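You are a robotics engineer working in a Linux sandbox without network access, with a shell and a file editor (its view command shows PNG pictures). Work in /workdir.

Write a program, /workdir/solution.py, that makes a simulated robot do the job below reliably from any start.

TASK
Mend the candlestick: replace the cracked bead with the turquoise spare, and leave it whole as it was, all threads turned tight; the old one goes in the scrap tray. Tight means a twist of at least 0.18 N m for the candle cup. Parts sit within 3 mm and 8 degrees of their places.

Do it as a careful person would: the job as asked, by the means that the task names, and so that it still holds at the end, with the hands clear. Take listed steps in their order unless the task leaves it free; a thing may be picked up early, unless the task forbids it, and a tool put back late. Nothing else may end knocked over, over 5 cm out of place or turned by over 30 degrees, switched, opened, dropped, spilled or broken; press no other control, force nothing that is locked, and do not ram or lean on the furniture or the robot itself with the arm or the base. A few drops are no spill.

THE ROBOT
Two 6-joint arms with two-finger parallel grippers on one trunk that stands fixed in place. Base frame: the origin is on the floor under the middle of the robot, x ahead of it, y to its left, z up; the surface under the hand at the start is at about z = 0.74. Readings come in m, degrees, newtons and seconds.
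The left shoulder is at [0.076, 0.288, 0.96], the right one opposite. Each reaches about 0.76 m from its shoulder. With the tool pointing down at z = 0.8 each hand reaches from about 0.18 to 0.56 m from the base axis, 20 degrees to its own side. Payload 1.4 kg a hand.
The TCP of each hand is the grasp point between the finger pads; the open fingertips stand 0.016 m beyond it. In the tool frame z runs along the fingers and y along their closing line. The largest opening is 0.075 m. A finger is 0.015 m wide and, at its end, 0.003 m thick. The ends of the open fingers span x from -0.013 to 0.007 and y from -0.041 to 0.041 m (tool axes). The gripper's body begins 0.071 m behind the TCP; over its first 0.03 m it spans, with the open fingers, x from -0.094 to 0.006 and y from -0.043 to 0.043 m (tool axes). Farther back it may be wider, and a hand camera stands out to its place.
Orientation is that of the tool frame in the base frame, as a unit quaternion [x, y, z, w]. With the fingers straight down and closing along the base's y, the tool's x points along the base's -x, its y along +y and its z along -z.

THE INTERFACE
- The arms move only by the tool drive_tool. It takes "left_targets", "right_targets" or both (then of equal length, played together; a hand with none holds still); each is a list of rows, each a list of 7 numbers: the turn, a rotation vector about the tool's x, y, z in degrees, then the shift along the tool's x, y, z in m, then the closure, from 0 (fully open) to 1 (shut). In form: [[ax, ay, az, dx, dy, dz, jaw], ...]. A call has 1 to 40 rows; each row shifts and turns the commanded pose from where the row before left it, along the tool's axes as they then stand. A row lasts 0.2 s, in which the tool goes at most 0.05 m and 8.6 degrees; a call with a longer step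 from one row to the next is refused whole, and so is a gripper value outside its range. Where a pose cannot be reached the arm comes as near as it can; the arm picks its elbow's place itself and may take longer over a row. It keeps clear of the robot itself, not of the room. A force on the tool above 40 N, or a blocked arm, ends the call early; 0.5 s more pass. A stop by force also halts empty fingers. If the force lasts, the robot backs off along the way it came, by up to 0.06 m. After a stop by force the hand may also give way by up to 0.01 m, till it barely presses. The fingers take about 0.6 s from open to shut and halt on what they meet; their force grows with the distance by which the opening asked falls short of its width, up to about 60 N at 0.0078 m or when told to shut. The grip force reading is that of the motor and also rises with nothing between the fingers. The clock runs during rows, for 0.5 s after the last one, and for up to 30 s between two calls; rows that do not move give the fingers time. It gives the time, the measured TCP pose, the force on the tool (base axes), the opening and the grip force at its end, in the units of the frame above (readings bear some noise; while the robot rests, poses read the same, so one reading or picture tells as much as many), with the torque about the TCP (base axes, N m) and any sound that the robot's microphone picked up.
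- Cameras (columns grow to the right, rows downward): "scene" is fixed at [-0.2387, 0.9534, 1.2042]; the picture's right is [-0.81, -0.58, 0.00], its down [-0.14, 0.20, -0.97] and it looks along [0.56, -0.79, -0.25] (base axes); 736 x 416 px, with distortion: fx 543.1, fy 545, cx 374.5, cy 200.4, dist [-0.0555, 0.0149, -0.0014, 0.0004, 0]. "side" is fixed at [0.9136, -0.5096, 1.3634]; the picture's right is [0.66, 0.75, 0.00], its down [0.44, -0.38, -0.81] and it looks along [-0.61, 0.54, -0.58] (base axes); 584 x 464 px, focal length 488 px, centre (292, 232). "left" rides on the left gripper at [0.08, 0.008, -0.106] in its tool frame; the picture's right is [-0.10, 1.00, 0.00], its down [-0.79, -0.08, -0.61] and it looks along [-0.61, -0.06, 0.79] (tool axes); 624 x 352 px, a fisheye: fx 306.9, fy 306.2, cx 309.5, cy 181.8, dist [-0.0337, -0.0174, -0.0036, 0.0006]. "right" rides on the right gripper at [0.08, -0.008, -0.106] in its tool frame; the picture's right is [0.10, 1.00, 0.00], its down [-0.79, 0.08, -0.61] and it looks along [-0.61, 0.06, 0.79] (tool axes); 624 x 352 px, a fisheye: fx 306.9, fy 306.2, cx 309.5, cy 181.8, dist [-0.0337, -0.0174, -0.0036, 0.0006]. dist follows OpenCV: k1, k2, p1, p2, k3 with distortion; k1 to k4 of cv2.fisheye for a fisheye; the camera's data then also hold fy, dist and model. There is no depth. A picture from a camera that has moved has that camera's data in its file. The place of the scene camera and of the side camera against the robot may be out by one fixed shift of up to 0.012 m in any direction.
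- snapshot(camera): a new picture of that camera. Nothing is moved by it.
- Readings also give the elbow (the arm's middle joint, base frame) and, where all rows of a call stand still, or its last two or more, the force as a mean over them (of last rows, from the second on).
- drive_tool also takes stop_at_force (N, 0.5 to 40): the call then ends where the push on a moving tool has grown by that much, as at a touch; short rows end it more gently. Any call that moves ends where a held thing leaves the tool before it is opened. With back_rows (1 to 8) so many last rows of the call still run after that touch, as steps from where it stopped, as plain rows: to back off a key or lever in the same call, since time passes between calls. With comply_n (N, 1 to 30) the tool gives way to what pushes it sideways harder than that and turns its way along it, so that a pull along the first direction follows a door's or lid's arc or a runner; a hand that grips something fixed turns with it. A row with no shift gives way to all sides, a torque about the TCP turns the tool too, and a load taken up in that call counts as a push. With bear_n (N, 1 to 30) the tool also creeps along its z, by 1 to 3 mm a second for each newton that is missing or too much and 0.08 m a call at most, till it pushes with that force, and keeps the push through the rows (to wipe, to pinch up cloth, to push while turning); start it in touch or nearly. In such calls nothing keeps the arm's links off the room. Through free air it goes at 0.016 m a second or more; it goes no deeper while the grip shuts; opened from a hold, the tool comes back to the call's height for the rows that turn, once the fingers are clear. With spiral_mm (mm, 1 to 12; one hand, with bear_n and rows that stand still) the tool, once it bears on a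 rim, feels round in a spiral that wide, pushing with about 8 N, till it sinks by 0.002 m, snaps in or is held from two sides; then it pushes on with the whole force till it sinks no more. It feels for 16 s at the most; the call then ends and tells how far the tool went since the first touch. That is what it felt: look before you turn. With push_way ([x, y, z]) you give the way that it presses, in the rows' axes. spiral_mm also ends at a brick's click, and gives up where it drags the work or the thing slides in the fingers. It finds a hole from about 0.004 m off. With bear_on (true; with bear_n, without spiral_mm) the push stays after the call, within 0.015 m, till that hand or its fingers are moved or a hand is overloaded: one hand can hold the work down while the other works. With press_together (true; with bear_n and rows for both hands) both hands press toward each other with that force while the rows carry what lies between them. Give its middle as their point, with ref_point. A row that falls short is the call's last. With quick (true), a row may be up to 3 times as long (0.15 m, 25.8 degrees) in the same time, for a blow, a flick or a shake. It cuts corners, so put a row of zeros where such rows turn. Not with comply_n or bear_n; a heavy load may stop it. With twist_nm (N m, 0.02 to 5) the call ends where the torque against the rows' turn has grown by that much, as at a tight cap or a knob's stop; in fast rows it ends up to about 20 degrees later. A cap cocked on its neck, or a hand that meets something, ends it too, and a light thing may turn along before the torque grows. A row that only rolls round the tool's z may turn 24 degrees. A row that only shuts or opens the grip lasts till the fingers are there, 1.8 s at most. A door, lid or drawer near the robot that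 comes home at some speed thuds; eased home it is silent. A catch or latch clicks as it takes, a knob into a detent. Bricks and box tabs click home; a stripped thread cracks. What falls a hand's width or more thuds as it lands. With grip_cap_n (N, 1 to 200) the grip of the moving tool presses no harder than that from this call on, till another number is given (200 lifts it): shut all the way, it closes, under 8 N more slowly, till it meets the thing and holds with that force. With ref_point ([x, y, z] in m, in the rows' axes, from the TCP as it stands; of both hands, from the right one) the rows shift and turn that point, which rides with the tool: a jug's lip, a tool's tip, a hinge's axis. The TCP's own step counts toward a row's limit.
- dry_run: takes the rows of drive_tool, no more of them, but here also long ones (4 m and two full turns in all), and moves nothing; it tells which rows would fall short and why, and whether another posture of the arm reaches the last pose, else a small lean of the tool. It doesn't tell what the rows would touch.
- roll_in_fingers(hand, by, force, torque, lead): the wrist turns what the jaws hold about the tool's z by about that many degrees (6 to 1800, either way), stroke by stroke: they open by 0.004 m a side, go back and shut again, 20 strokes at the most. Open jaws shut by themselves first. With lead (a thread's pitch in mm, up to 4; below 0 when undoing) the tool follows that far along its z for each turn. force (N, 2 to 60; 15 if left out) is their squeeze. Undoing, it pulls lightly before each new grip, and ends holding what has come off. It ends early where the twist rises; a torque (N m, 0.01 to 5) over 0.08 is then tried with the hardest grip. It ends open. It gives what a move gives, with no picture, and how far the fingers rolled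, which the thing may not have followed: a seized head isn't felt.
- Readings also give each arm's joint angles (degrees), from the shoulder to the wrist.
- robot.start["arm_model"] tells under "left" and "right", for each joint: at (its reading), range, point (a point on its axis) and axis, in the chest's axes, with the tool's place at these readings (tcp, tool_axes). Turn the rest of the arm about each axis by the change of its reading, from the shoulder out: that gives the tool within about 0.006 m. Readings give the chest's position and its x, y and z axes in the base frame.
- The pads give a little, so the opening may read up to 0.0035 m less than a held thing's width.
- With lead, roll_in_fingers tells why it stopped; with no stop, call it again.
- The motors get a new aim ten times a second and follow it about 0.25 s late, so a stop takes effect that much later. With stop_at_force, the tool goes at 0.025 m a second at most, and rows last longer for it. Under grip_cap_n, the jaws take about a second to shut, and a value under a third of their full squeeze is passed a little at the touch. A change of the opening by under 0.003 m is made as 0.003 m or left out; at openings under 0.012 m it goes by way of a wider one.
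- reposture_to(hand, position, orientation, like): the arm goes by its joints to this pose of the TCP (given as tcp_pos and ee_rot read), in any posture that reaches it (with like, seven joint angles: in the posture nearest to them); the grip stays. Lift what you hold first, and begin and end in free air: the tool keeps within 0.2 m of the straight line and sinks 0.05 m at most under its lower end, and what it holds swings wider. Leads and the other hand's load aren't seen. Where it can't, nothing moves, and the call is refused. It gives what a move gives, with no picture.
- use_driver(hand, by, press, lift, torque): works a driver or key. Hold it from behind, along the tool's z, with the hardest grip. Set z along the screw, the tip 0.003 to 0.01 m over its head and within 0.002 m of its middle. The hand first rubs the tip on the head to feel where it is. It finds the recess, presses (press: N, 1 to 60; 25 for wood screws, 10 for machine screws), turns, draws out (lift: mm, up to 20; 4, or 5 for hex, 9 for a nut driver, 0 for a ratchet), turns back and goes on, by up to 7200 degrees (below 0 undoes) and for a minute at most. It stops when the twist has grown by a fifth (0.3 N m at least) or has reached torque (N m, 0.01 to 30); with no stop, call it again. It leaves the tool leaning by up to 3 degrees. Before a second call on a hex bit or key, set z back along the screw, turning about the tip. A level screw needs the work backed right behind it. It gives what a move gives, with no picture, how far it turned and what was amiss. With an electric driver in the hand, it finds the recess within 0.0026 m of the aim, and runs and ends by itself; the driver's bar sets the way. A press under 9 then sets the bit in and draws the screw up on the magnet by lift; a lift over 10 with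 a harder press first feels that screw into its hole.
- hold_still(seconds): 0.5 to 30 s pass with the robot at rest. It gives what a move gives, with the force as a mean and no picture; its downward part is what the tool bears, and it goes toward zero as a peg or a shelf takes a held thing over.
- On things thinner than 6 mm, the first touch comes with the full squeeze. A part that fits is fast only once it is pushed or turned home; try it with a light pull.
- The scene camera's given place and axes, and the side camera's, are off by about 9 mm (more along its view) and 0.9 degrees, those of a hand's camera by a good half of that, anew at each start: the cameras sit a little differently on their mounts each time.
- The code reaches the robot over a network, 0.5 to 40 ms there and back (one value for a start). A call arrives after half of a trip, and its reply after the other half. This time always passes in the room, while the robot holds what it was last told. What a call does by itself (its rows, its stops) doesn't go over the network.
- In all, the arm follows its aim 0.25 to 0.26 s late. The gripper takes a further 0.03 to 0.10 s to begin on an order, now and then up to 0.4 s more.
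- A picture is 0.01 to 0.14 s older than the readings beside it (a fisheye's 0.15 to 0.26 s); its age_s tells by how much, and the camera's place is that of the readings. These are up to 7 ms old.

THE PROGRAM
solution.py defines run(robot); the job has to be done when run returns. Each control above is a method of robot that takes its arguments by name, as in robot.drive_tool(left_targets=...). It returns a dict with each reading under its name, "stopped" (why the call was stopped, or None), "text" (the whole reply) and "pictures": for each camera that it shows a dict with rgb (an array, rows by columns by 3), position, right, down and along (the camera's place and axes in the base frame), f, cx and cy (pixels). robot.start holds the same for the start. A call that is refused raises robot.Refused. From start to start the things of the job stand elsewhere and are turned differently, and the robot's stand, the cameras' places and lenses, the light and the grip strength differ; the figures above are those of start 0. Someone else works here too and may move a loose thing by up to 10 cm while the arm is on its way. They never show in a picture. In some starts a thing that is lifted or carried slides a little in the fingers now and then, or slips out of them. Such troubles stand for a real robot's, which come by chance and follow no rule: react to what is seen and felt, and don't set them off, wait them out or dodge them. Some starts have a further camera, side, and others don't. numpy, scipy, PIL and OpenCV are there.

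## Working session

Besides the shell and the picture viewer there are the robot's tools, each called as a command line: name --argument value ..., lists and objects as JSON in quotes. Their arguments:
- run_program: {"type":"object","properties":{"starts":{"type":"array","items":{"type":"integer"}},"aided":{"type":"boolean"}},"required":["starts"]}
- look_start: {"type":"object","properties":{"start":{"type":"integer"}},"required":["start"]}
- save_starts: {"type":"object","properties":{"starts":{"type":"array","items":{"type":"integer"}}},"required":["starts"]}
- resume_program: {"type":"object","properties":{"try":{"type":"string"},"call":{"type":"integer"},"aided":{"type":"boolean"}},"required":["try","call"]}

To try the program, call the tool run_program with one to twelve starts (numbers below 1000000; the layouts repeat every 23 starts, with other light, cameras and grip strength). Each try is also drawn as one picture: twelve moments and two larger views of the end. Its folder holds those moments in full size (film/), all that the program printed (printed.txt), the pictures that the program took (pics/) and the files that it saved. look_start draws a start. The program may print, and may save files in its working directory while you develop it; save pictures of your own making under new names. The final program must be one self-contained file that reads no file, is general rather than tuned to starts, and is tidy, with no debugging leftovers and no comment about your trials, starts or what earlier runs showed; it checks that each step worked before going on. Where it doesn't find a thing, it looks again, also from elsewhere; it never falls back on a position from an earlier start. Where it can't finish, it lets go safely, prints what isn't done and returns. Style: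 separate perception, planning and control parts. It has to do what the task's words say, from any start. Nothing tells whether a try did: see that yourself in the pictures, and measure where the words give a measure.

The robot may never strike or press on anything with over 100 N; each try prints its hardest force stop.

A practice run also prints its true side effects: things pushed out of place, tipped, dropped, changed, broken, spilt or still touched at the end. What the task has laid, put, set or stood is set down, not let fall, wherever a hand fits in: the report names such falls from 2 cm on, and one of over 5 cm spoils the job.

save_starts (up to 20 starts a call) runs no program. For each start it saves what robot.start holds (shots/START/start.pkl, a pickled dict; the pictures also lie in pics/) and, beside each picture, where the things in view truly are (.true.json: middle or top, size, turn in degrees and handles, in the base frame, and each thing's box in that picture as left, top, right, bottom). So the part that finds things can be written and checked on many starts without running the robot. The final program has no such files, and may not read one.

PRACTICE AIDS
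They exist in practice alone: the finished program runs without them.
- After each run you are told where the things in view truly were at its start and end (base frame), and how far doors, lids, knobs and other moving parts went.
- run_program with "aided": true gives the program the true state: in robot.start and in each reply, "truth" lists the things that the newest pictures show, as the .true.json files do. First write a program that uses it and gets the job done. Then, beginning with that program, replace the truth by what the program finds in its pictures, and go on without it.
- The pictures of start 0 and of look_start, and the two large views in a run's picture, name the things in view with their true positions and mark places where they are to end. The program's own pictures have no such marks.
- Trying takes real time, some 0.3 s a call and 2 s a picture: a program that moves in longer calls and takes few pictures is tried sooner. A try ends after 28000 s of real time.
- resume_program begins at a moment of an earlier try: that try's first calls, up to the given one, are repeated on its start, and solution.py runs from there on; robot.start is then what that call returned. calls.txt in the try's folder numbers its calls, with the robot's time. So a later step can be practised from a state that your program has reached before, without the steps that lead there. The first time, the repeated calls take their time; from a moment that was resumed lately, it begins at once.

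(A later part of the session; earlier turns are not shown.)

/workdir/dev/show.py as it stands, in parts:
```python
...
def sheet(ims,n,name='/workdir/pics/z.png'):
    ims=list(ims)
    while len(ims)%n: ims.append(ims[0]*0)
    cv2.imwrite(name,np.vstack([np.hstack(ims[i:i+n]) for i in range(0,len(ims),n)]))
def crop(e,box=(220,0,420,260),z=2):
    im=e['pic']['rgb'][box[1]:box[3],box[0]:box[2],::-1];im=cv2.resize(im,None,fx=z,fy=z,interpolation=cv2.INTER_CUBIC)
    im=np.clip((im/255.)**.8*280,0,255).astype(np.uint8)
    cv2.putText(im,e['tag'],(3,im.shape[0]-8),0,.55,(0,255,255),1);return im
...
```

```bash
cd /workdir && cat src/b_see.py
```

```text
# ======================================================================================
# Perception
# ======================================================================================

Fit = namedtuple("Fit", "pose pivot information score count")


def commonest_grey(rgb):
    """The colour that the table and the walls have in this picture."""
    pixels = cv2.GaussianBlur(rgb, (0, 0), 2)[::4, ::4].reshape(-1, 3) + 1
    level, tint = pixels.mean(1), np.log(pixels[:, ::2] / pixels[:, 1:2])
    weights = np.minimum(level / np.percentile(level, 75), 1) ** 2
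    counts, edges, _ = np.histogram2d(*tint.T, 50, [[-0.5, 0.5]] * 2, weights=weights)
    peak = np.unravel_index(np.argmax(cv2.GaussianBlur(counts, (0, 0), 1.2)), counts.shape)
    grey = (np.linalg.norm(tint - edges[list(peak)] - 0.01, axis=1) < 0.07) & (level > 0.3 * np.percentile(level, 90))
    return np.median(pixels[grey] if grey.any() else pixels, axis=0)


class Picture:
    """A camera picture, white-balanced on the grey surroundings, with its lens."""

    def __init__(self, data):
        self.height, self.width = data["rgb"].shape[:2]
        self.focal = np.array([data["f"], data.get("fy", data["f"])])
        self.centre = np.array([data["cx"], data["cy"]])
        self.dist = np.array(data.get("dist", np.zeros(5)), float)
        self.fisheye = data.get("model") == "fisheye"
        axes = Rotation.from_matrix(np.c_[data["right"], data["down"], data["along"]])
        self.pose = frame(data["position"], axes.as_matrix())   # refined later for hand cameras
        self.hidden = np.zeros((self.height, self.width), np.uint8)
        rgb = data["rgb"].astype(np.float32)
        rgb /= commonest_grey(rgb)
        self.colours = cv2.GaussianBlur(rgb, (0, 0), 0.6)
        self.linear = cv2.GaussianBlur(rgb ** 2.2, (0, 0), 0.6)
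        self.maps = {}

    def project(self, points, pose=None):
        """Pixels of points; pose is the camera's in the points' frame."""
        p = apply(inverse(self.pose if pose is None else pose), points)
        if self.fisheye:
            radius = np.hypot(p[..., 0], p[..., 1]) + 1e-12
            angle = np.arctan2(radius, p[..., 2])
            bent = angle * np.polyval([*self.dist[::-1], 1], np.minimum(angle, 1.3) ** 2)
            return self.centre + self.focal * p[..., :2] * (bent / radius)[..., None]
        depth = np.maximum(p[..., 2], 1e-3)
        x, y = p[..., 0] / depth, p[..., 1] / depth
        r2 = np.minimum(x * x + y * y, 2.0)
        k1, k2, p1, p2, k3 = self.dist
        gain = np.polyval([k3, k2, k1, 1], r2)
        return self.centre + self.focal * np.stack([x * gain + 2 * p1 * x * y + p2 * (r2 + 2 * x * x),
                                                    y * gain + 2 * p2 * x * y + p1 * (r2 + 2 * y * y)], -1)

    def on_plane(self, pixels, z):
        """Where the rays through these pixels meet the level plane at height z (NaN if nowhere)."""
        matrix = np.array([[self.focal[0], 0, self.centre[0]], [0, self.focal[1], self.centre[1]], [0, 0, 1]])
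        undistort = cv2.fisheye.undistortPoints if self.fisheye else cv2.undistortPoints
        flat = undistort(np.asarray(pixels, float).reshape(-1, 1, 2), matrix, self.dist)[:, 0]
        rays = unit(np.c_[flat, np.ones(len(flat))]) @ self.pose[:3, :3].T
        fall = np.where(rays[:, 2] < -0.05, rays[:, 2], np.nan)
        return self.pose[:3, 3] + rays * ((z - self.pose[2, 3]) / fall)[:, None]

    def shows(self, pixels):
        """Which pixels lie in the picture and aren't hidden by the hand."""
        inside = np.all((pixels > 4) & (pixels < [self.width - 5, self.height - 5]), axis=-1)
        column, row = np.round(pixels[inside]).astype(int).T
        inside[inside] = self.hidden[row, column] == 0
        return inside

    def likeness(self, colour):
        """For each pixel, how much it looks like this colour (0 to 1)."""
        if colour not in self.maps:
            image = cv2.GaussianBlur(self.colours, (0, 0), 0.8)
            r, g, b = np.moveaxis(image / (image.max(2, keepdims=True) + 0.12), 2, 0)
            self.maps[colour] = {
                "brass": lambda: ramp(np.minimum(r - b, 2.5 * (g - b)), 0.12, 0.4),
                "blue": lambda: ramp(b - np.maximum(r, g), 0.08, 0.3),
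                "teal": lambda: ramp(np.minimum(g - r, 2 * (b - r)), 0.1, 0.35) * ramp(g - 0.55 * b, 0, 0.15),
                "red": lambda: ramp(r - np.maximum(g, b), 0.25, 0.45) * ramp(g - b, 0.25, 0.12),
                "pale": lambda: ramp(np.ptp([r, g, b], axis=0), 0.3, 0.12),
                "dark": lambda: ramp(image.mean(2), 1.6, 0),
            }[colour]().astype(np.float32)
        return self.maps[colour]


def sample(image, pixels):
    grid = pixels.reshape(len(pixels), -1, 2).astype(np.float32)
    values = cv2.remap(image, grid[..., 0], grid[..., 1], cv2.INTER_LINEAR, borderMode=cv2.BORDER_REPLICATE)
    return values.reshape(pixels.shape[:-1] + image.shape[2:])


def paint(mask, polygon, margin):
    corners = [np.round(np.clip(polygon, -3000, 3000) * 8).astype(np.int32)]
    cv2.fillPoly(mask, corners, 1, shift=3)
    cv2.polylines(mask, corners, True, 1, 2 * margin, shift=3)


def find_edges(picture, pixels, normals, colour, reach):
    """Along each normal, the offset (px) and quality of the edge where this colour ends."""
    steps = np.arange(-reach - 3, reach + 3.1, 0.5)
    across = np.c_[-normals[:, 1], normals[:, 0]]
    grid = (pixels[:, None, None] + steps[:, None, None] * normals[:, None, None]
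            + np.array([-1, 0, 1])[:, None] * across[:, None, None])
    steps = steps[6:-6]

    def slopes(image):
        values = sample(image, grid).mean(2)
        return values[:, 8:-4] - values[:, 4:-8]

    slope = slopes(picture.colours)
    light = slope.mean(2)
    strength = np.sqrt(light ** 2 + 4 * ((slope - light[..., None]) ** 2).mean(2))
    likeness = sample(picture.likeness(colour), grid).mean(2)
    if colour == "dark":
        strength, gate = np.maximum(light, 0), ramp(likeness[:, 2:-10] - likeness[:, 10:-2], 0, 0.12)
    elif colour == "pale":
        gate = likeness[:, 1:-11]
    else:
        gate = ramp(likeness[:, 1:-11] - likeness[:, 11:-1], 0.1, 0.6)
    peak = np.zeros(strength.shape, bool)
    peak[:, 1:-1] = (strength[:, 1:-1] >= strength[:, :-2]) & (strength[:, 1:-1] > strength[:, 2:])
    quality = gate * peak * (ramp(strength, 0.02, 0.08) if colour == "pale" else ramp(strength, 0.03, 0.15))
    rows = np.arange(len(pixels))
    best = np.argmax(quality * np.sqrt(strength) * np.exp(-(steps / reach) ** 2), axis=1)

    # Blur is symmetric in linear light, and hue isn't misled by shadows: refine there.
    slope = slopes(picture.linear)
    change = slope[rows, best]
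    if colour not in ("dark", "pale"):
        change = change - 0.95 * change.mean(1, keepdims=True)
    strength = np.einsum("nkc,nc->nk", slope, change)
    near = np.abs(np.arange(len(steps)) - best[:, None]) <= 2
    top = np.clip(np.argmax(np.where(near, strength, -np.inf), axis=1), 1, len(steps) - 2)
    a, b, c = (strength[rows, top + k] for k in (-1, 0, 1))
    return steps[top] + 0.25 * np.clip((a - c) / np.minimum(a - 2 * b + c, -1e-9), -1, 1), quality[rows, best]


def robust_step(jacobian, offsets, quality, reach, prior, pull):
    """One outlier-proof least-squares step; also gives its information and the residuals."""
    step = np.zeros(jacobian.shape[1])
    for widen in (3, 3, 1, 1, 1, 1, 1):
        residuals = offsets - jacobian @ step
        weights = 0.3 * quality / (1 + (residuals / (widen * max(0.5, reach / 5))) ** 2) ** 1.5
        information = jacobian.T @ (jacobian * weights[:, None])
        step = np.linalg.solve(information + prior, jacobian.T @ (weights * offsets) + prior @ pull)
    return step, information, offsets - jacobian @ step


def silhouette(picture, points, camera):
    """Evenly spaced outline points of a convex body: in its frame, as pixels, and their normals."""
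    rays = points - camera[:3, 3]
    ahead = unit(rays.mean(0))
    right = unit(np.cross(camera[:3, 1], ahead))
    flat = np.c_[rays @ right, rays @ np.cross(ahead, right)] / (rays @ ahead)[:, None]
    hull = cv2.convexHull((flat * 1000).astype(np.float32), returnPoints=False)[:, 0]
    hull = np.r_[hull, hull[0]]
    length = np.r_[0, np.cumsum(np.linalg.norm(np.diff(flat[hull], axis=0), axis=1))]
    spots = np.linspace(0, length[-1], int(np.clip(length[-1] * picture.focal[0] / 2.5, 16, 160)), endpoint=False)
    outline = np.stack([np.interp(spots, length, points[hull, k]) for k in range(3)], 1)
    pixels = picture.project(outline, camera)
    normals = unit(np.roll(pixels, -1, 0) - np.roll(pixels, 1, 0))[:, ::-1] * [1, -1]
    return outline, pixels, normals * np.sign(np.sum(normals * (pixels - pixels.mean(0))))


def visible_contours(picture, parts, camera):
    """The unhidden outline pieces of one part, or of several stacked as in the candlestick."""
    covered = np.zeros_like(picture.hidden)
    eye = camera[2, 3] + parts[0].seat
    pieces = []
    for part in sorted(parts, key=lambda p: max(p.seat - eye, eye - p.seat - p.height)):
        lift = UP * (part.seat - parts[0].seat)
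        curves = [(*silhouette(picture, part.surface + lift, camera), part.colour)]
        if part is parts[-1] and part.hole is not None and eye > part.seat + part.height + 0.02:
            curves.append((*silhouette(picture, part.hole + lift, camera), "dark"))
        for points, pixels, normals, colour in curves:
            seen = picture.shows(pixels)
            column, row = np.round(pixels[seen]).astype(int).T
            seen[seen] = covered[row, column] == 0
            if seen.any():
                pieces.append((points[seen], pixels[seen], normals[seen], colour))
        paint(covered, curves[0][1], 2)
    return pieces


def pose_offset(pose, other, pivot):
    """Shift of the pivot and lean of the axis that take one pose of a turned body to another."""
    relative = inverse(pose) @ other
    return np.r_[apply(relative, pivot) - pivot, -relative[1, 2], relative[0, 2]]


def fit_parts(picture, parts, guess, reach=10, lean=1 * DEG, rise=3 * MM, shift=0.03):
    """Fit the parts' outlines to the picture. Lean, rise and shift say how sure the guess is."""
    pivot = UP * (parts[-1].seat + parts[-1].height - parts[0].seat) / 2
    prior = np.diag(np.array([shift, shift, rise, lean, lean]) ** -2.0)
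    pose = guess

    def nudged(step):
        return pose @ frame(step[:3]) @ turn_about(pivot, [step[3], step[4], 0])

    for span in [s for s in (24, 20, 16, 16, 12, 10, 8, 6, 4) if s <= reach] + [3, 3, 2.5, 2.5]:
        pieces = visible_contours(picture, parts, inverse(pose) @ picture.pose)
        if not pieces:
            return Fit(guess, pivot, np.zeros((5, 5)), 0.0, 0)
        points, pixels, normals = (np.vstack([piece[k] for piece in pieces]) for k in range(3))
        offsets, quality = np.hstack([find_edges(picture, *piece[1:], span) for piece in pieces])
        jacobian = np.stack([np.sum((picture.project(apply(nudged(d), points)) - pixels) * normals, 1)
                             for d in np.eye(5) * 1e-5], 1) / 1e-5
        step, information, residuals = robust_step(jacobian, offsets, quality, span, prior,
                                                   pose_offset(pose, guess, pivot))
        pose = nudged(step)
    support = quality * (np.abs(residuals) < 1)
    return Fit(pose, pivot, information, support.mean(), support.sum())


def support(picture, part, pose):
    """The share of the part's outline that the picture bears out with the part just there."""
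    return fit_parts(picture, [part], pose, 3, 1e-5, 1e-6, 1e-6).score


def finger_outline(opening):
    """Points along both fingers' outlines and the outlines' directions there (tool frame)."""
    points, directions = [], []
    for side in (1, -1):
        corners = (FINGER + [0, opening / 2, 0]) * [1, side, 1]
        for a, b in zip(corners, corners[1:]):
            count = max(2, int(np.linalg.norm(b - a) / (2 * MM)))
            points += [a + (b - a) * (k + 0.5) / count for k in range(count)]
            directions += [(b - a) * side] * count
    return np.array(points), np.array(directions)


def fit_mount(shots, guess):
    """The hand camera's pose in the tool frame, from (picture, opening) pairs; and the fit's score."""
    prior = np.diag(np.array([5 * MM] * 3 + [0.5 * DEG] * 3) ** -2.0)

    def mount(x):
        return frame(guess[:3, 3] + x[:3], rot(x[3:]) @ guess[:3, :3])

    def refine(x):
        for reach in (20, 16, 12, 8, 6, 4, 3, 3):
            jacobians, edges = [], []
            for picture, opening in shots:
                points, directions = finger_outline(opening)
                pixels = picture.project(points, mount(x))
                normals = unit(picture.project(points + directions * 0.01, mount(x)) - pixels)[:, ::-1] * [-1, 1]
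                edges.append(find_edges(picture, pixels, normals, "dark", reach))
                jacobians.append(np.stack([np.sum((picture.project(points, mount(x + d)) - pixels) * normals, 1)
                                           for d in np.eye(6) * 1e-5], 1) / 1e-5)
            offsets, quality = np.hstack(edges)
            step, _, residuals = robust_step(np.vstack(jacobians), offsets, quality, reach, prior, -x)
            x = x + step
        return mount(x), np.mean(quality * (np.abs(residuals) < 0.7))

    starts = [np.zeros(6)] + [sign * 6 * MM * axis for axis in np.eye(6)[:3] for sign in (1, -1)]
    return max(map(refine, starts), key=lambda result: result[1])


def hide_hand(picture, mount, opening):
    """Mark the fingers, the gripper's body and the lens's black corners as hidden."""
    picture.hidden[:] = 1
    cv2.circle(picture.hidden, tuple(np.round(picture.centre).astype(int)), int(picture.focal[0] * 0.98), 0, -1)
    for side in (1, -1):
        corners = (np.vstack([FINGER, FINGER_HEEL[::-1]]) + [0, opening / 2, 0]) * [1, side, 1]
        edge = np.vstack([np.linspace(a, b, 5) for a, b in zip(corners, np.roll(corners, -1, 0))])
        paint(picture.hidden, picture.project(edge, mount), 3)
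    rack = picture.project(np.linspace([8 * MM, -0.06, -0.064], [8 * MM, 0.06, -0.064], 15), mount)
    paint(picture.hidden, np.vstack([rack, rack[::-1] + [0, 200]]), 3)


def hide_parts(picture, parts, pose, margin=3):
    """Mark what these parts cover as hidden."""
    for part in parts:
        points = part.surface + UP * (part.seat - parts[0].seat)
        paint(picture.hidden, silhouette(picture, points, inverse(pose) @ picture.pose)[1], margin)


def blobs(mask, least):
    """The middle and radius (px) of each patch of the mask, largest first."""
    _, labels, stats, _ = cv2.connectedComponentsWithStats(mask.astype(np.uint8))
    order = np.argsort(-stats[1:, cv2.CC_STAT_AREA])[:40] + 1
    return [cv2.minEnclosingCircle(np.argwhere(labels == k)[:, ::-1].astype(np.float32))
            for k in order if stats[k, cv2.CC_STAT_AREA] >= least]


def likely_places(picture, part, floor_z):
    """Places on the plane floor_z where a patch has the colour and about the size of this part."""
    if part.colour == "pale":       # it looks like the table, so go by its dark hole
        level = picture.colours.mean(2)
        mask = (level < 0.6 * cv2.medianBlur((level * 100).clip(0, 255).astype(np.uint8), 21) / 100)
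        radius, height, least = 4 * MM, part.height, 4
    else:
        mask = picture.likeness(part.colour) > 0.55
        radius, height, least = part.radius, part.height / 2, 20
    places = []
    for middle, pixels in blobs(mask & (picture.hidden == 0), least):
        place = picture.on_plane(middle, floor_z + height)[0]
        if 0.55 < pixels / picture.focal[0] * np.linalg.norm(place - picture.pose[:3, 3]) / radius < 1.9:
            places.append(place - UP * height)
    return places


def find_candlestick(picture, parts, table_z, doubt):
    """The best fit of the stacked parts anywhere on the table; doubt is that of the camera's angles."""
    fits = []
    for place in likely_places(picture, GLOBE, table_z + GLOBE.seat)[:8]:
        guess = frame(place - UP * GLOBE.seat)
        fit = fit_parts(picture, parts, guess, 16, doubt, 3 * MM + 0.3 * doubt)
        standing = abs(fit.pose[2, 3] - table_z) < 0.01 + 0.6 * doubt
        if standing and angle_between(fit.pose[:3, 2], UP) < 2 * DEG + 3 * doubt and fit.score > 0.4:
            fits.append(fit)
    return max(fits, key=lambda fit: fit.count, default=None)


def find_hole(picture, part, centre):
    """The axis through a bead's centre on which its dark hole shows best, and the hole's contrast."""
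    toward = unit(picture.pose[:3, 3] - centre)
    right = unit(np.cross(picture.pose[:3, 1], toward))
    a, b = np.meshgrid(*[np.linspace(-1.15, 1.15, 59)] * 2)
    lean = np.hypot(a, b)[np.hypot(a, b) < 1.15, None]
    axes = np.cos(lean) * toward + np.sinc(lean / np.pi) * (
        np.c_[a.ravel(), b.ravel()][np.hypot(a, b).ravel() < 1.15] @ [right, np.cross(toward, right)])
    u = unit(np.cross(axes, np.cross(toward, right)))
    circle = np.cos(RING[::6, None]) * u[:, None] + np.sin(RING[::6, None]) * np.cross(axes, u)[:, None]
    level = np.log(picture.colours[..., 1] + 0.03)
    inside, around = (picture.project(centre + axes[:, None] * part.height / 2 + circle * r) for r in (2 * MM, 6 * MM))
    contrast = np.percentile(sample(level, around), 30, axis=1) - np.percentile(sample(level, inside), 70, axis=1)
    contrast[~picture.shows(inside).all(1)] = 0
    return axes[np.argmax(contrast)], contrast.max()


def fit_loose(picture, part, guess, rise=3 * MM, shift=0.03):
    """Fit a single part that may lean otherwise than guessed."""
    fit = fit_parts(picture, [part], guess, 12, 8 * DEG, rise, shift)
    if part.colour != "teal":
        return fit
    centre = apply(fit.pose, fit.pivot)     # a bead's outline is a ball's, so only its hole tells its axis
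    axis, contrast = find_hole(picture, part, centre)
    if contrast < 0.35:                     # then its axis lies across the line of sight
        sight = unit(centre - picture.pose[:3, 3])
        along = sight @ guess[:3, 2]
        axis = guess[:3, 2] - sight * along * (abs(along) > 0.45)
    return fit_parts(picture, [part], part.posed(centre, axis * np.sign(axis @ guess[:3, 2])), 4, 3 * DEG, rise, rise)


def fit_tumbled(picture, part, middle, rise=3 * MM):
    """Fit a part whose middle is about here, whichever way it lies."""
    if part.colour == "teal":
        return fit_loose(picture, part, part.posed(middle, UP), rise)
    axes = [heading(2.4 * k) * np.sqrt(1 - z * z) + UP * z for k, z in enumerate(np.linspace(0.97, -0.97, 40))]
    return max((fit_parts(picture, [part], part.posed(middle, axis), 12, 15 * DEG, rise) for axis in axes),
               key=lambda fit: fit.count * np.sqrt(fit.score))


def resting_pose(pictures, part, middle):
    """The pose of a tumbled part that all these pictures together bear out best."""
    axes = [fit_tumbled(picture, part, middle).pose[:3, 2] for picture in pictures]
    trials = [[fit_parts(picture, [part], part.posed(middle, axis), 6, 3 * DEG) for picture in pictures]
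              for axis in [UP] + axes + [-axis for axis in axes if part is CUP]]
    fits = max(trials, key=lambda fits: sum(fit.count * fit.score for fit in fits))
    weights = [fit.count * fit.score ** 2 + 1e-6 for fit in fits]
    return part.posed(np.average([apply(fit.pose, fit.pivot) for fit in fits], axis=0, weights=weights),
                      np.average([fit.pose[:3, 2] for fit in fits], axis=0, weights=weights))


def on_upright(picture, point, anchor):
    """Where the camera's ray through the point passes the upright line through the anchor."""
    ray = point - picture.pose[:3, 3]
    return point + ray * ((anchor - point)[:2] @ ray[:2]) / (ray[:2] @ ray[:2] + 1e-6)


def fit_held(picture, part, guess, tool):
    """Fit the part in the fingers of this tool pose, where it may have slid or rolled since the guess."""
    def attempt(slide):
        loose = fit_loose(picture, part, frame(tool[:3, :3] @ slide) @ guess, 5 * MM, 5 * MM)
        middle = apply(loose.pose, loose.pivot)
        rolled = angle_between(loose.pose[:3, 2], guess[:3, 2]) > 6 * DEG
        poses = [frame(middle, pose[:3, :3]) @ frame(-loose.pivot) for pose in [guess] + [loose.pose] * int(rolled)]
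        fits = [fit_parts(picture, [part], pose, 4, 0.7 * DEG, 3 * MM, 3 * MM) for pose in poses]
        return fits[-1] if fits[-1].score > fits[0].score + 0.05 else fits[0]

    fit = attempt(np.zeros(3))
    if fit.score < 0.55:
        slides = 6 * MM * np.array([[0, 0, 1], [1, 0, 0], [-1, 0, 0], [0, 0, -1], [0, 0, 2]])
        other = max(map(attempt, slides), key=lambda fit: fit.score)
        fit = other if other.score > fit.score + 0.1 else fit
    return fit


def find_loose(picture, part, table_z, doubt):
    """Fits of all that may be this part on the table or in the dish; doubt is that of the camera's angles."""
    fits, rise = [], 4 * MM + 0.3 * doubt
    for place in likely_places(picture, part, table_z + 2 * MM):
        if 0.1 < place[0] < 0.75 and abs(place[1]) < 0.7:
            fit = fit_parts(picture, [part], frame(place), 10, 3 * DEG, rise)
            if part.tumbles and fit.score < 0.65:
                tumbled = fit_tumbled(picture, part, place + fit.pivot, rise)
                if tumbled.score > (0.65 if part is CUP else fit.score):    # a cup's outlines fit many a drawing
                    fit = tumbled
            fits += [fit] * bool(fit.count > 15)
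    if part.colour == "pale":       # other parts have dark holes too
        face = rings([(0.6 * part.radius, part.height)])
        fits = [fit for fit in fits if sample(picture.likeness("pale"), picture.project(apply(fit.pose, face))).mean() > 0.7]
    return [fit for fit in fits if fit.score > 0.45 and abs(part.footing(fit.pose)[2] - table_z) < 0.008 + rise]


def agreed_places(sightings, least_score):
    """From each picture's fits: the places that two pictures or more agree on, the surest first."""
    seen = [(k, apply(fit.pose, fit.pivot) - fit.pivot, fit) for k, fits in enumerate(sightings) for fit in fits]
    found = []
    for _, place, _ in seen:
        near = [(k, other, fit) for k, other, fit in seen if flat_distance(place, other) < 0.015]
        if len({k for k, _, _ in near}) > 1 and max(fit.score for _, _, fit in near) > least_score:
            weights = [fit.count * fit.score ** 2 for _, _, fit in near]
            found.append((sum(weights), np.average([other for _, other, _ in near], axis=0, weights=weights)))
    return [place for _, place in sorted(found, key=lambda entry: -entry[0])]


CELL = 5 * MM
CELLS = np.stack(np.meshgrid(np.arange(0.1, 0.8, CELL), np.arange(-0.7, 0.7, CELL), 0, indexing="ij"), -1)[:, :, 0]


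def from_above(picture, image, z):
    """An image's values at the table's cells raised to height z; NaN where the picture doesn't show them."""
    pixels = picture.project(CELLS + UP * z)
    return np.where(picture.shows(pixels), sample(image.astype(np.float32), pixels), np.nan)


def clutter(picture, table_z):
    """For each cell: 1 where something other than smooth grey table shows, 0 where not, NaN if unseen."""
    image = cv2.GaussianBlur(picture.colours, (0, 0), 1.3)
    level = image.mean(2)
    slope = np.hypot(*np.gradient(level)) / (level + 0.3)
    odd = (slope > 0.02) | (np.ptp(image, axis=2) > 0.2 * level + 0.03) | (level < 0.3) | (level > 1.5)
    return from_above(picture, cv2.dilate(odd.astype(np.uint8), np.ones((3, 3))), table_z)


def bare_radius(picture, table_z, known):
    """For each cell, the radius of the round patch of bare table that the picture shows about it.

    Smooth grey counts as table only where it hangs together with the cells known to be on the table.
    """
    smooth = clutter(picture, table_z) < 0.5
    patches = cv2.connectedComponents(smooth.astype(np.uint8), connectivity=4)[1]
    bare = np.pad(np.isin(patches, patches[smooth & known]), 1).astype(np.uint8)
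    return cv2.distanceTransform(bare, cv2.DIST_L2, 5)[1:-1, 1:-1] * CELL


def find_tray(picture, table_z):
    """The pose of the red scrap tray's underside, and the share of its outline that bears it out."""
    low, high = (from_above(picture, picture.likeness("red"), table_z + z) for z in (2 * MM, TRAY_SIZE[2] - 2 * MM))
    evidence = np.nan_to_num(2 * np.fmin(low, high) - 1).astype(np.float32)
    offsets = np.stack(np.meshgrid(*[np.arange(-20, 21) * CELL] * 2, indexing="ij"), -1)
    best = (0.0, None, None)
    for yaw in np.arange(0, 180, 6) * DEG:
        beyond = np.max(np.abs(offsets @ rot(UP * yaw)[:2, :2]) - TRAY_SIZE[:2] / 2, axis=-1)
        inner, outer = beyond < 0, (beyond > 0) & (beyond < 0.015)
        inside, outside = (cv2.filter2D(evidence, -1, (k / k.sum()).astype(np.float32)) for k in (inner, outer))
        score = np.where(inside > 0.3, 0.7 * inside - 0.3 * outside, 0)
        cell = np.unravel_index(np.argmax(score), score.shape)
        best = max(best, (float(score[cell]), cell, yaw), key=lambda entry: entry[0])
    score, cell, yaw = best
    return (frame(CELLS[cell] + UP * table_z, rot(UP * yaw)) if score > 0.35 else None), score
```

```bash
cd /workdir && cat runs/033_start188/printed.txt | head -30; grep -n "MISCHIEF\|=====\|RAISED\|see_gap\|!!" runs/033_start188/notes.txt | cut -c1-200 | tail -70
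```

```text
Setback: stopped in row 5 (right hand): the held thing left the tool; the commanded pose is now the measured one.
Setback: test drop of pan.
Setback: test drop of bead.
Setback: stopped in row 8 (right hand): the held thing left the tool; the commanded pose is now the measured one.
Setback: test drop of spare.
Setback: test drop of rondelle.
Setback: test drop of cup.
Setback: the candle cup isn't on its seat.
Setback: the candle cup doesn't show on the rod.
Setback: the candle cup doesn't show on the rod.
Setback: the candlestick wasn't in its place.
Setback: the candlestick wasn't in its place.
Setback: the candle cup doesn't show on the rod.
NOT FINISHED the candle cup doesn't show on the rod
Not done: tighten the candle cup.
calls 584 pics 163 cpu 70
30:[151]         see_gap -> ((6.2), ([ 470.1, -208.3]))
31:[157]         see_gap -> ((6.5), ([ 470.4, -208.9]))
32:[162]         see_gap -> ((7.0), ([ 470. , -208.6]))
33:[168]         see_gap -> ((7.4), ([ 470.4, -209.3]))
34:[176]         see_gap -> ((7.2), ([ 471.7, -208.9]))
37:[182]       see_gap -> ((14.5), ([ 470.4, -207. ]))
40:[185]     !! stopped in row 5 (right hand): the held thing left the tool; the commanded pose is now the measured one time_s: 386.3 / left_tcp_pos: [0.2842, 0.3826, 1.0215] / left_ee_rot: [-0.176, 0
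42:[185]   set_down RAISED Stopped stopped in row 5 (right hand): the held thing left the tool; the commanded pose is now the measured one
43:[185] ===== recover candle cup cpu 15
44:[191]   see_gap -> ((inf), ([ 470.8, -206.9]))
49:[204] ===== transfer drip pan table cpu 28
56:[220]     MISCHIEF ('pan', False) [ -4.   -0.8 173.3]
58:[222]   set_down RAISED Stopped test drop of pan
59:[222] ===== recover drip pan cpu 29
60:[227]   see_gap -> ((inf), ([ 470.5, -206.3]))
65:[236] ===== transfer rondelle table cpu 30
75:[254] ===== transfer cracked bead tray cpu 31
82:[264]     MISCHIEF ('bead', False) [-164.1  176.3  180.8]
84:[266]   set_down RAISED Stopped test drop of bead
85:[266] ===== recover cracked bead cpu 32
90:[277] ===== transfer turquoise spare rod cpu 33
95:[286]     !! stopped in row 8 (right hand): the held thing left the tool; the commanded pose is now the measured one time_s: 573.5 / left_tcp_pos: [0.2842, 0.3826, 1.0215] / left_ee_rot: [-0.176, 0
96:[286]   pick_up RAISED Stopped stopped in row 8 (right hand): the held thing left the tool; the commanded pose is now the measured one
97:[286] ===== recover turquoise spare cpu 33
102:[298] ===== transfer turquoise spare rod cpu 35
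109:[309]     MISCHIEF ('spare', True) [-182.7 -155.2   57.6]
110:[311]   set_down RAISED Stopped test drop of spare
111:[311] ===== recover turquoise spare cpu 36
116:[322] ===== transfer turquoise spare rod cpu 38
135:[350]     see_gap -> ((-1.0), ([ 472.6, -208.3]))
136:[350] ===== transfer rondelle rod cpu 40
143:[362]     MISCHIEF ('rondelle', True) [-135.3   65.8   82.5]
144:[364]   put_on RAISED Stopped test drop of rondelle
145:[364] ===== recover rondelle cpu 40
150:[375] ===== transfer rondelle rod cpu 42
171:[403]     see_gap -> ((0.6), ([ 471. , -207.7]))
172:[403] ===== transfer drip pan rod cpu 44
195:[432]     see_gap -> ((-3.4), ([ 471.2, -208.2]))
196:[432] ===== transfer candle cup rod cpu 47
203:[443]     MISCHIEF ('cup', True) [-125.5   15.3   92.5]
204:[445]   set_down RAISED Stopped test drop of cup
205:[445] ===== recover candle cup cpu 48
210:[456] ===== transfer candle cup rod cpu 57
220:[475] ===== transfer candle cup rod cpu 58
255:[515]     see_gap -> ((12.5), ([ 468.8, -208.2]))
256:[515]   put_on RAISED Trouble the candle cup isn't on its seat
257:[515] ===== recover candle cup cpu 62
258:[520]   see_gap -> ((9.0), ([ 467.4, -208.4]))
259:[520] ===== tighten cpu 62
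261:[528]     see_gap -> ((10.7), ([ 468.1, -208.1]))
262:[528]   line_up RAISED Trouble the candle cup doesn't show on the rod
263:[528] ===== recover candle cup cpu 64
264:[534]   see_gap -> ((6.9), ([ 469. , -208.1]))
265:[534] ===== tighten cpu 64
267:[542]     see_gap -> ((10.3), ([ 468. , -208.5]))
268:[542]   line_up RAISED Trouble the candle cup doesn't show on the rod
269:[542] ===== recover candle cup cpu 65
270:[548]   see_gap -> ((8.6), ([ 467.8, -207.3]))
271:[548] ===== tighten cpu 66
273:[553]   see_candlestick RAISED Moved the candlestick wasn't in its place
274:[553] ===== tighten cpu 67
276:[558]   see_candlestick RAISED Moved the candlestick wasn't in its place
277:[558] ===== tighten cpu 67
279:[566]     see_gap -> ((9.4), ([ 469.9, -209.7]))
280:[566]   line_up RAISED Trouble the candle cup doesn't show on the rod
281:[566] ===== recover candle cup cpu 69
282:[572]   see_gap -> ((8.7), ([ 468. , -208.2]))
283:[572] ===== tighten cpu 69
285:[580]     see_gap -> ((10.4), ([ 468.1, -208.8]))
286:[580]   line_up RAISED Trouble the candle cup doesn't show on the rod
```

```bash
cd /workdir && cat dev/v1.py dev/show.py; cat runs/033_start191/printed.txt | head -30; grep -n "MISCHIEF\|=====\|RAISED\|see_gap\|!!\|bring_to" runs/033_start191/notes.txt | cut -c1-200 | head -50
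```

```text
from dev.show import *
S=src();globals().update({k:v for k,v in S.items() if k[0]!='_'})
R=Run(S,sys.argv[1]);ims=[]
for n in map(int,sys.argv[2:]):
    e,p=R.get(n);ims.append(crop(e,(0,0,624,352),1))
sheet(ims,2)
import pickle,cv2,numpy as np,sys
def sheet(ims,n,name='/workdir/pics/z.png'):
    ims=list(ims)
    while len(ims)%n: ims.append(ims[0]*0)
    cv2.imwrite(name,np.vstack([np.hstack(ims[i:i+n]) for i in range(0,len(ims),n)]))
def crop(e,box=(220,0,420,260),z=2):
    im=e['pic']['rgb'][box[1]:box[3],box[0]:box[2],::-1];im=cv2.resize(im,None,fx=z,fy=z,interpolation=cv2.INTER_CUBIC)
    im=np.clip((im/255.)**.8*280,0,255).astype(np.uint8)
    cv2.putText(im,e['tag'],(3,im.shape[0]-8),0,.55,(0,255,255),1);return im
def src():
    import glob
    g={}
    exec(''.join(open(f).read() for f in ['/workdir/src/'+n+'.py' for n in 'a_base b_see c_plan c_plan2 d_arm e_job'.split()]),g);return g
def pic(S,e):
    p=S['Picture'](e['pic']);p.pose=e['pose'];S['hide_hand'](p,e['mount'],e['opening']);return p
def over(S,e,p,items,half=60,z=5,centre=None):
    pcs=sum([S['visible_contours'](p,parts,S['inverse'](pose)@p.pose) for parts,pose in items],[])
    c=np.vstack([q[1] for q in pcs]);c=((c.min(0)+c.max(0))/2).astype(int) if centre is None else np.array(centre)
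    x0,y0=max(0,c[0]-half),max(0,c[1]-half);x0=min(x0,p.width-2*half);y0=min(y0,p.height-2*half)
    im=crop(e,(x0,y0,x0+2*half,y0+2*half),z)
    for q in pcs:
        for u in q[1]: cv2.circle(im,tuple(np.round((u-[x0,y0]+.5)*z-.5).astype(int).tolist()),1,(0,0,255),-1)
    return im
import json,glob
class Run:
    def __init__(s,S,name):
        s.S=S;s.d=glob.glob(f'/workdir/runs/{name}*')[0];s.L=pickle.load(open(s.d+'/log.pkl','rb'));s.P={p.name:p for p in S['BROKEN']+[S['SPARE']]}
        for e in s.L: e['tag0']=e['tag'];e['tag']=f"{e['n']} {e['tag'].split('/')[-1]}"
    def get(s,n):
        e=[e for e in s.L if e['n']==n][0]
        if 'pic' not in e:
            f=sorted([x for x in glob.glob(f"{s.d}/pics/*.png") if x[-9:] in('_left.png','right.png') and '/000_' not in x],key=lambda x:int(x.split('/')[-1].split('_')[0]))[[id(x) for x in s.L].index(id(e))]
            e['pic']=json.load(open(f[:-3]+'json'));e['pic']['rgb']=cv2.imread(f)[...,::-1].copy()
        return e,pic(s.S,e)
Setback: the candle cup doesn't show on the rod.
Setback: test drop of pan.
Setback: test drop of bead.
Setback: the cracked bead can't be found.
Setback: the cracked bead can't be found.
Setback: the cracked bead can't be found.
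NOT FINISHED the cracked bead can't be found
Not done: put the cracked bead into the scrap tray; fit the turquoise spare; fit the rondelle; fit the drip pan; fit the candle cup; tighten the candle cup.
calls 502 pics 166 cpu 54
12:[40] ===== transfer candle cup table cpu 8
18:[48]         see_gap -> ((1.6), ([468.3, -42.7]))
19:[57]         see_gap -> ((1.3), ([469.4, -42.5]))
20:[65]         see_gap -> ((1.8), ([468.9, -43. ]))
21:[75]         see_gap -> ((1.9), ([469.8, -42.7]))
22:[84]         see_gap -> ((2.4), ([469.8, -43.1]))
23:[93]         see_gap -> ((2.9), ([469.8, -43.2]))
24:[101]         see_gap -> ((3.3), ([469.3, -42.6]))
25:[111]         see_gap -> ((3.3), ([469.8, -43.4]))
26:[119]         see_gap -> ((4.0), ([469.5, -43. ]))
27:[127]         see_gap -> ((4.3), ([470. , -43.1]))
28:[136]         see_gap -> ((4.7), ([470., -43.]))
29:[144]         see_gap -> ((5.1), ([469.6, -42.9]))
30:[150]         see_gap -> ((5.3), ([470.8, -43.2]))
31:[157]         see_gap -> ((5.2), ([470.4, -46. ]))
32:[163]         see_gap -> ((5.8), ([470.1, -48. ]))
33:[171]         see_gap -> ((6.2), ([470. , -48.9]))
34:[178]         see_gap -> ((6.5), ([470.8, -49.5]))
35:[184]         see_gap -> ((7.1), ([470.7, -48.8]))
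37:[191]         see_gap -> ((inf), ([468.3, -48.8]))
38:[191]       line_up RAISED Trouble the candle cup doesn't show on the rod
39:[191] ===== recover candle cup cpu 15
40:[197]   see_gap -> ((inf), ([471.2, -47.5]))
45:[206] ===== transfer drip pan table cpu 23
52:[217]     MISCHIEF ('pan', False) [-129.6 -135.7   47.3]
53:[219]   set_down RAISED Stopped test drop of pan
54:[219] ===== recover drip pan cpu 24
59:[230] ===== transfer rondelle table cpu 25
69:[251] ===== transfer cracked bead tray cpu 27
76:[261]     MISCHIEF ('bead', False) [-37.1  32.7 183.6]
79:[263]   set_down RAISED Stopped test drop of bead
80:[263] ===== recover cracked bead cpu 38
81:[268]   see_gap -> ((inf), ([470.2, -45.7]))
93:[343]   search RAISED Trouble the cracked bead can't be found
94:[343] ===== recover cracked bead cpu 45
96:[395]   search RAISED Trouble the cracked bead can't be found
97:[395] ===== recover cracked bead cpu 48
99:[447]   search RAISED Trouble the cracked bead can't be found
100:[447] ===== recover cracked bead cpu 51
102:[499]   search RAISED Trouble the cracked bead can't be found
```

```bash
cd /workdir && sed -n 172,256p runs/033_start188/notes.txt | cut -c1-170 | grep -v fit_held | tail -50; python3 dev/v1.py 033_start188 432 515 520 528
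```

```text
[424]       miss -> (([-0. , -0.1,  0.8]), ([ 0.4,  0.2, 21.5]), ([0.5, 0.1]))
[426]       miss -> (([1.9, 0.2, 5.2]), ([ 0.5,  0.3, 21.3]), ([1.7, 0.3]))
[426]     thread -> True
[428]     let_go (([ -1.1,  -0.2, 126.1]), ([-4.7, -1.1, -1.2]))
[432]     see_gap -> ((-3.4), ([ 471.2, -208.2]))
[432] ===== transfer candle cup rod cpu 47
[432]   plan_transfer -> ('right', 'tilt', -86, 'yaw', 68, 'leans', 87, 52, 'table', ([ 320. , -180. ,  747.2]))
[432]   plan_transfer -> ('right', 'tilt', -86, 'yaw', 68, 'leans', 87, 52, 'table', ([ 320. , -180. ,  747.2]))
[432]   pick_up 
[440]     take -> ((27.4), ([ 0.9, -0.3, -0.3]))
[442]   set_down (([ 320. , -180. ,  747.2]), 15, 52, 'table')
[443]     MISCHIEF ('cup', True) [-125.5   15.3   92.5]
[445]   set_down RAISED Stopped test drop of cup
[445] ===== recover candle cup cpu 48
[447]   search candle cup
[450]     examine [ 363.2 -173.9  741.2]
[456]     examine -> (([ 363.7, -175.2,  741.6]), ([54., 47., 69.]))
[456]   search -> [ 363.7 -175.2  741.6]
[456] ===== transfer candle cup rod cpu 57
[456]   plan_transfer -> ('right', 'tilt', 33, 'yaw', 63, 'leans', -46, 0, 'table', ([ 320. , -160. ,  747.2]))
[456]   plan_transfer -> ('right', 'tilt', 33, 'yaw', 63, 'leans', -46, 0, 'table', ([ 320. , -160. ,  747.2]))
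[456]   pick_up 
[464]     take -> ((27.7), ([ 0.8, -0. , -0.6]))
[466]   set_down (([ 320. , -160. ,  747.2]), 0, 0, 'table')
[471]     let_go (([-146.6,   51.1,   -2.6]), ([-1. , -0.7,  4.8]))
[475]   set_down -> [ 4.   2.2 -3.2]
[475] ===== transfer candle cup rod cpu 58
[475]   plan_transfer -> ('right', 'tilt', 14, 'yaw', 28, 'leans', 0, 0, 'rod', ([ 471.2, -208.2,  886.2]))
[475]   plan_transfer -> ('right', 'tilt', 14, 'yaw', 28, 'leans', 0, 0, 'rod', ([ 471.2, -208.2,  886.2]))
[475]   pick_up 
[483]     take -> ((27.7), ([-0. ,  0.4,  0. ]))
[485]   put_on 
[487]       miss -> (([  0.4,   1.9, -20.7]), ([ 4.4,  0.4, 22. ]), ([-0.1,  0.3]))
[489]       miss -> (([-1.7,  0.4,  2.4]), ([ 4.4,  0.4, 22. ]), ([0.1, 0.1]))
[491]       miss -> (([-1.2, -0.9,  2.6]), ([ 4.4,  0.4, 22. ]), ([0. , 0.2]))
[493]       miss -> (([-0.7, -0.9,  2.5]), ([ 4.4,  0.4, 22. ]), ([0.1, 0.2]))
[495]       miss -> (([-1. , -0.7,  2.4]), ([ 4.4,  0.4, 22. ]), ([0.1, 0.2]))
[497]       miss -> (([-1.1, -0.8,  2.4]), ([ 4.4,  0.4, 22. ]), ([0.1, 0.1]))
[499]       miss -> (([-1. , -1. ,  2.5]), ([ 4.4,  0.4, 22. ]), ([0.1, 0.2]))
[501]       miss -> (([-1.1,  0.3,  1.9]), ([ 4.4,  0.4, 22. ]), ([0.1, 0.2]))
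[503]       miss -> (([-0.3, -1.2,  3.3]), ([ 4.4,  0.4, 22. ]), ([0.3, 0.1]))
[505]       miss -> (([-0.2, -0.1,  2.6]), ([ 4.4,  0.4, 22. ]), ([0.2, 0.1]))
[507]       miss -> (([-0.2, -0. ,  2.1]), ([ 4.4,  0.4, 22. ]), ([0.2, 0.1]))
[510]       miss -> (([-2.4, -0.5,  2.1]), ([ 4.4,  0.4, 22. ]), ([0.7, 0.2]))
[510]     thread -> True
[510]     start_thread 
[510]       stroke_ends -> [-75.  75.]
[511]     let_go (([  1.7,  -1.3, 144.7]), ([-5.2, -1. , -1.3]))
[515]     see_gap -> ((12.5), ([ 468.8, -208.2]))
[515]   put_on RAISED Trouble the candle cup isn't on its seat
```

View /workdir/pics/z.png

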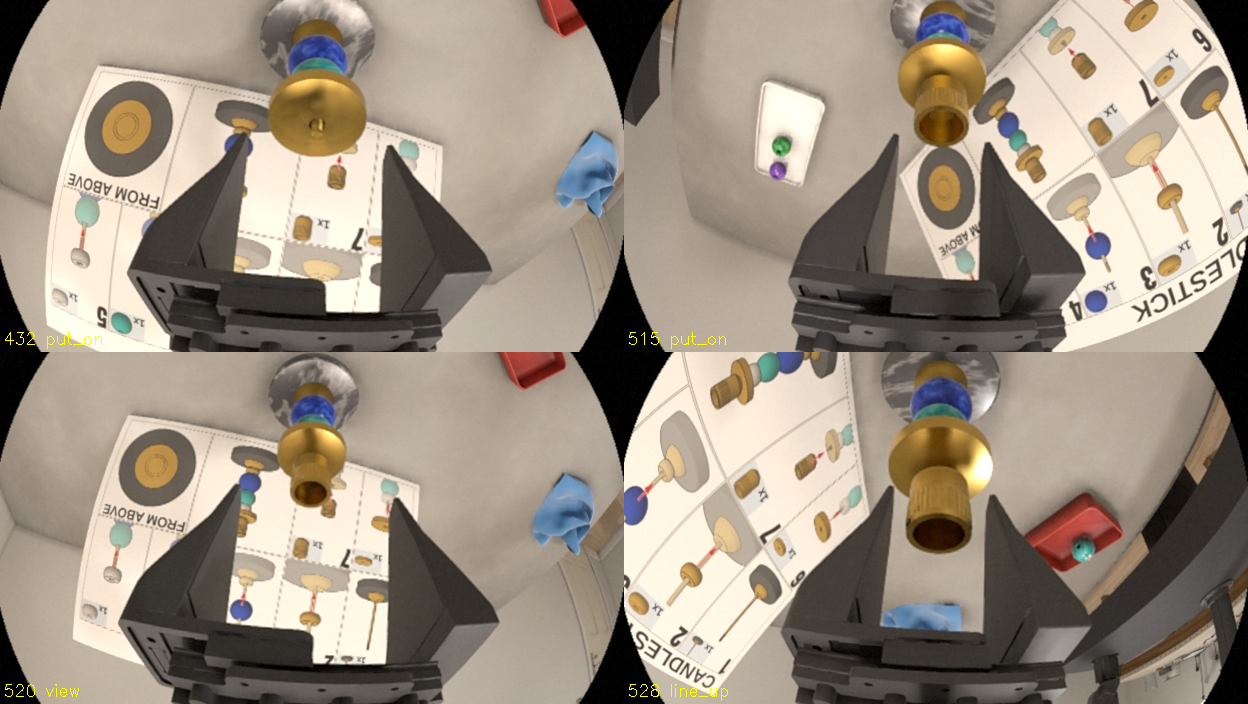

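```bash
cd /workdir && ls runs/033_start188 | grep -v "^ck"; grep -n "see_gap" runs/033_start202/notes.txt | tail -22 | head -6; grep -n "=====" runs/033_start202/notes.txt | cut -c1-70; cat > /tmp/a.py <<'E'
from dev.show import *
S=src();globals().update({k:v for k,v in S.items() if k[0]!='_'})
R=Run(S,'033_start188');ims=[]
for e in R.L:
    if e['part']=='drip pan' or 204<e['n']<237 or 403<e['n']<433: print(e['n'],e['tag0'],e['part'],end=' | ')
E
PYTHONPATH=. python3 /tmp/a.py
```

```text
calls.txt
film
film.png
log.pkl
notes.txt
pics
printed.txt
solution.py
tr.txt
34:[166]         see_gap -> ((7.3), ([307.3, -94.6]))
37:[172]       see_gap -> ((12.9), ([305.8, -93.8]))
138:[381]     see_gap -> ((-0.8), ([305.9, -93. ]))
173:[435]     see_gap -> ((0.4), ([305.8, -93.3]))
195:[463]     see_gap -> ((0.4), ([306.2, -93.5]))
229:[513]     see_gap -> ((6.7), ([306.2, -95.1]))
12:[40] ===== transfer candle cup table cpu 8
42:[177] ===== recover candle cup cpu 15
47:[188] ===== transfer drip pan table cpu 24
56:[200] ===== recover drip pan cpu 25
61:[211] ===== transfer rondelle table cpu 26
71:[232] ===== transfer cracked bead tray cpu 27
81:[244] ===== recover cracked bead cpu 30
98:[315] ===== transfer turquoise spare rod cpu 38
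108:[329] ===== recover turquoise spare cpu 39
113:[342] ===== transfer turquoise spare rod cpu 41
139:[381] ===== transfer rondelle rod cpu 45
149:[399] ===== recover rondelle cpu 46
154:[410] ===== transfer rondelle rod cpu 47
174:[435] ===== transfer drip pan rod cpu 49
196:[463] ===== transfer candle cup rod cpu 52
205:[479] ===== recover candle cup cpu 53
210:[490] ===== transfer candle cup rod cpu 61
230:[513] ===== tighten cpu 64Traceback (most recent call last):
  File "/tmp/a.py", line 1, in <module>
    from dev.show import *
  File "/workdir/dev/show.py", line 1, in <module>
    import pickle,cv2,numpy as np,sys
ModuleNotFoundError: No module named 'cv2'
```

```bash
cd /workdir && echo $PYTHONPATH; cat > /tmp/a.py <<'E'
import sys; sys.path.insert(0,'/workdir')
from dev.show import *
S=src();globals().update({k:v for k,v in S.items() if k[0]!='_'})
R=Run(S,'033_start188');ims=[]
print([(e['n'],e['tag0'].split('/')[-1]) for e in R.L if 204<e['n']<237 or 403<e['n']<433])
R2=Run(S,'033_start202')
print([(e['n'],e['tag0'].split('/')[-1]) for e in R2.L if 435<e['n']<464])
E
python3 /tmp/a.py
```

```text
[(207, 'take_off'), (209, 'take_off'), (219, 'take_off'), (227, 'view'), (230, 'view'), (232, 'view'), (234, 'view'), (236, 'view'), (406, 'pick_up'), (408, 'pick_up'), (412, 'pick_up'), (414, 'miss'), (416, 'miss'), (418, 'miss'), (420, 'miss'), (422, 'miss'), (424, 'miss'), (426, 'miss'), (432, 'put_on')]
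[(438, 'pick_up'), (440, 'pick_up'), (445, 'pick_up'), (447, 'miss'), (449, 'miss'), (451, 'miss'), (453, 'miss'), (455, 'miss'), (457, 'miss'), (463, 'put_on')]
```

```bash
cd /workdir && cat > /tmp/a.py <<'E'
from dev.show import *
S=src();globals().update({k:v for k,v in S.items() if k[0]!='_'})
R=Run(S,'033_start188');R2=Run(S,'033_start202');ims=[]
for r,n in [(R,207),(R,232),(R,406),(R,408),(R2,463),(R,432),(R2,438),(R2,440)]:
    e,p=r.get(n);ims.append(crop(e,(212,10,412,230),1.6))
sheet(ims,4)
E
python3 /tmp/a.py
```

```text
(no output)
```

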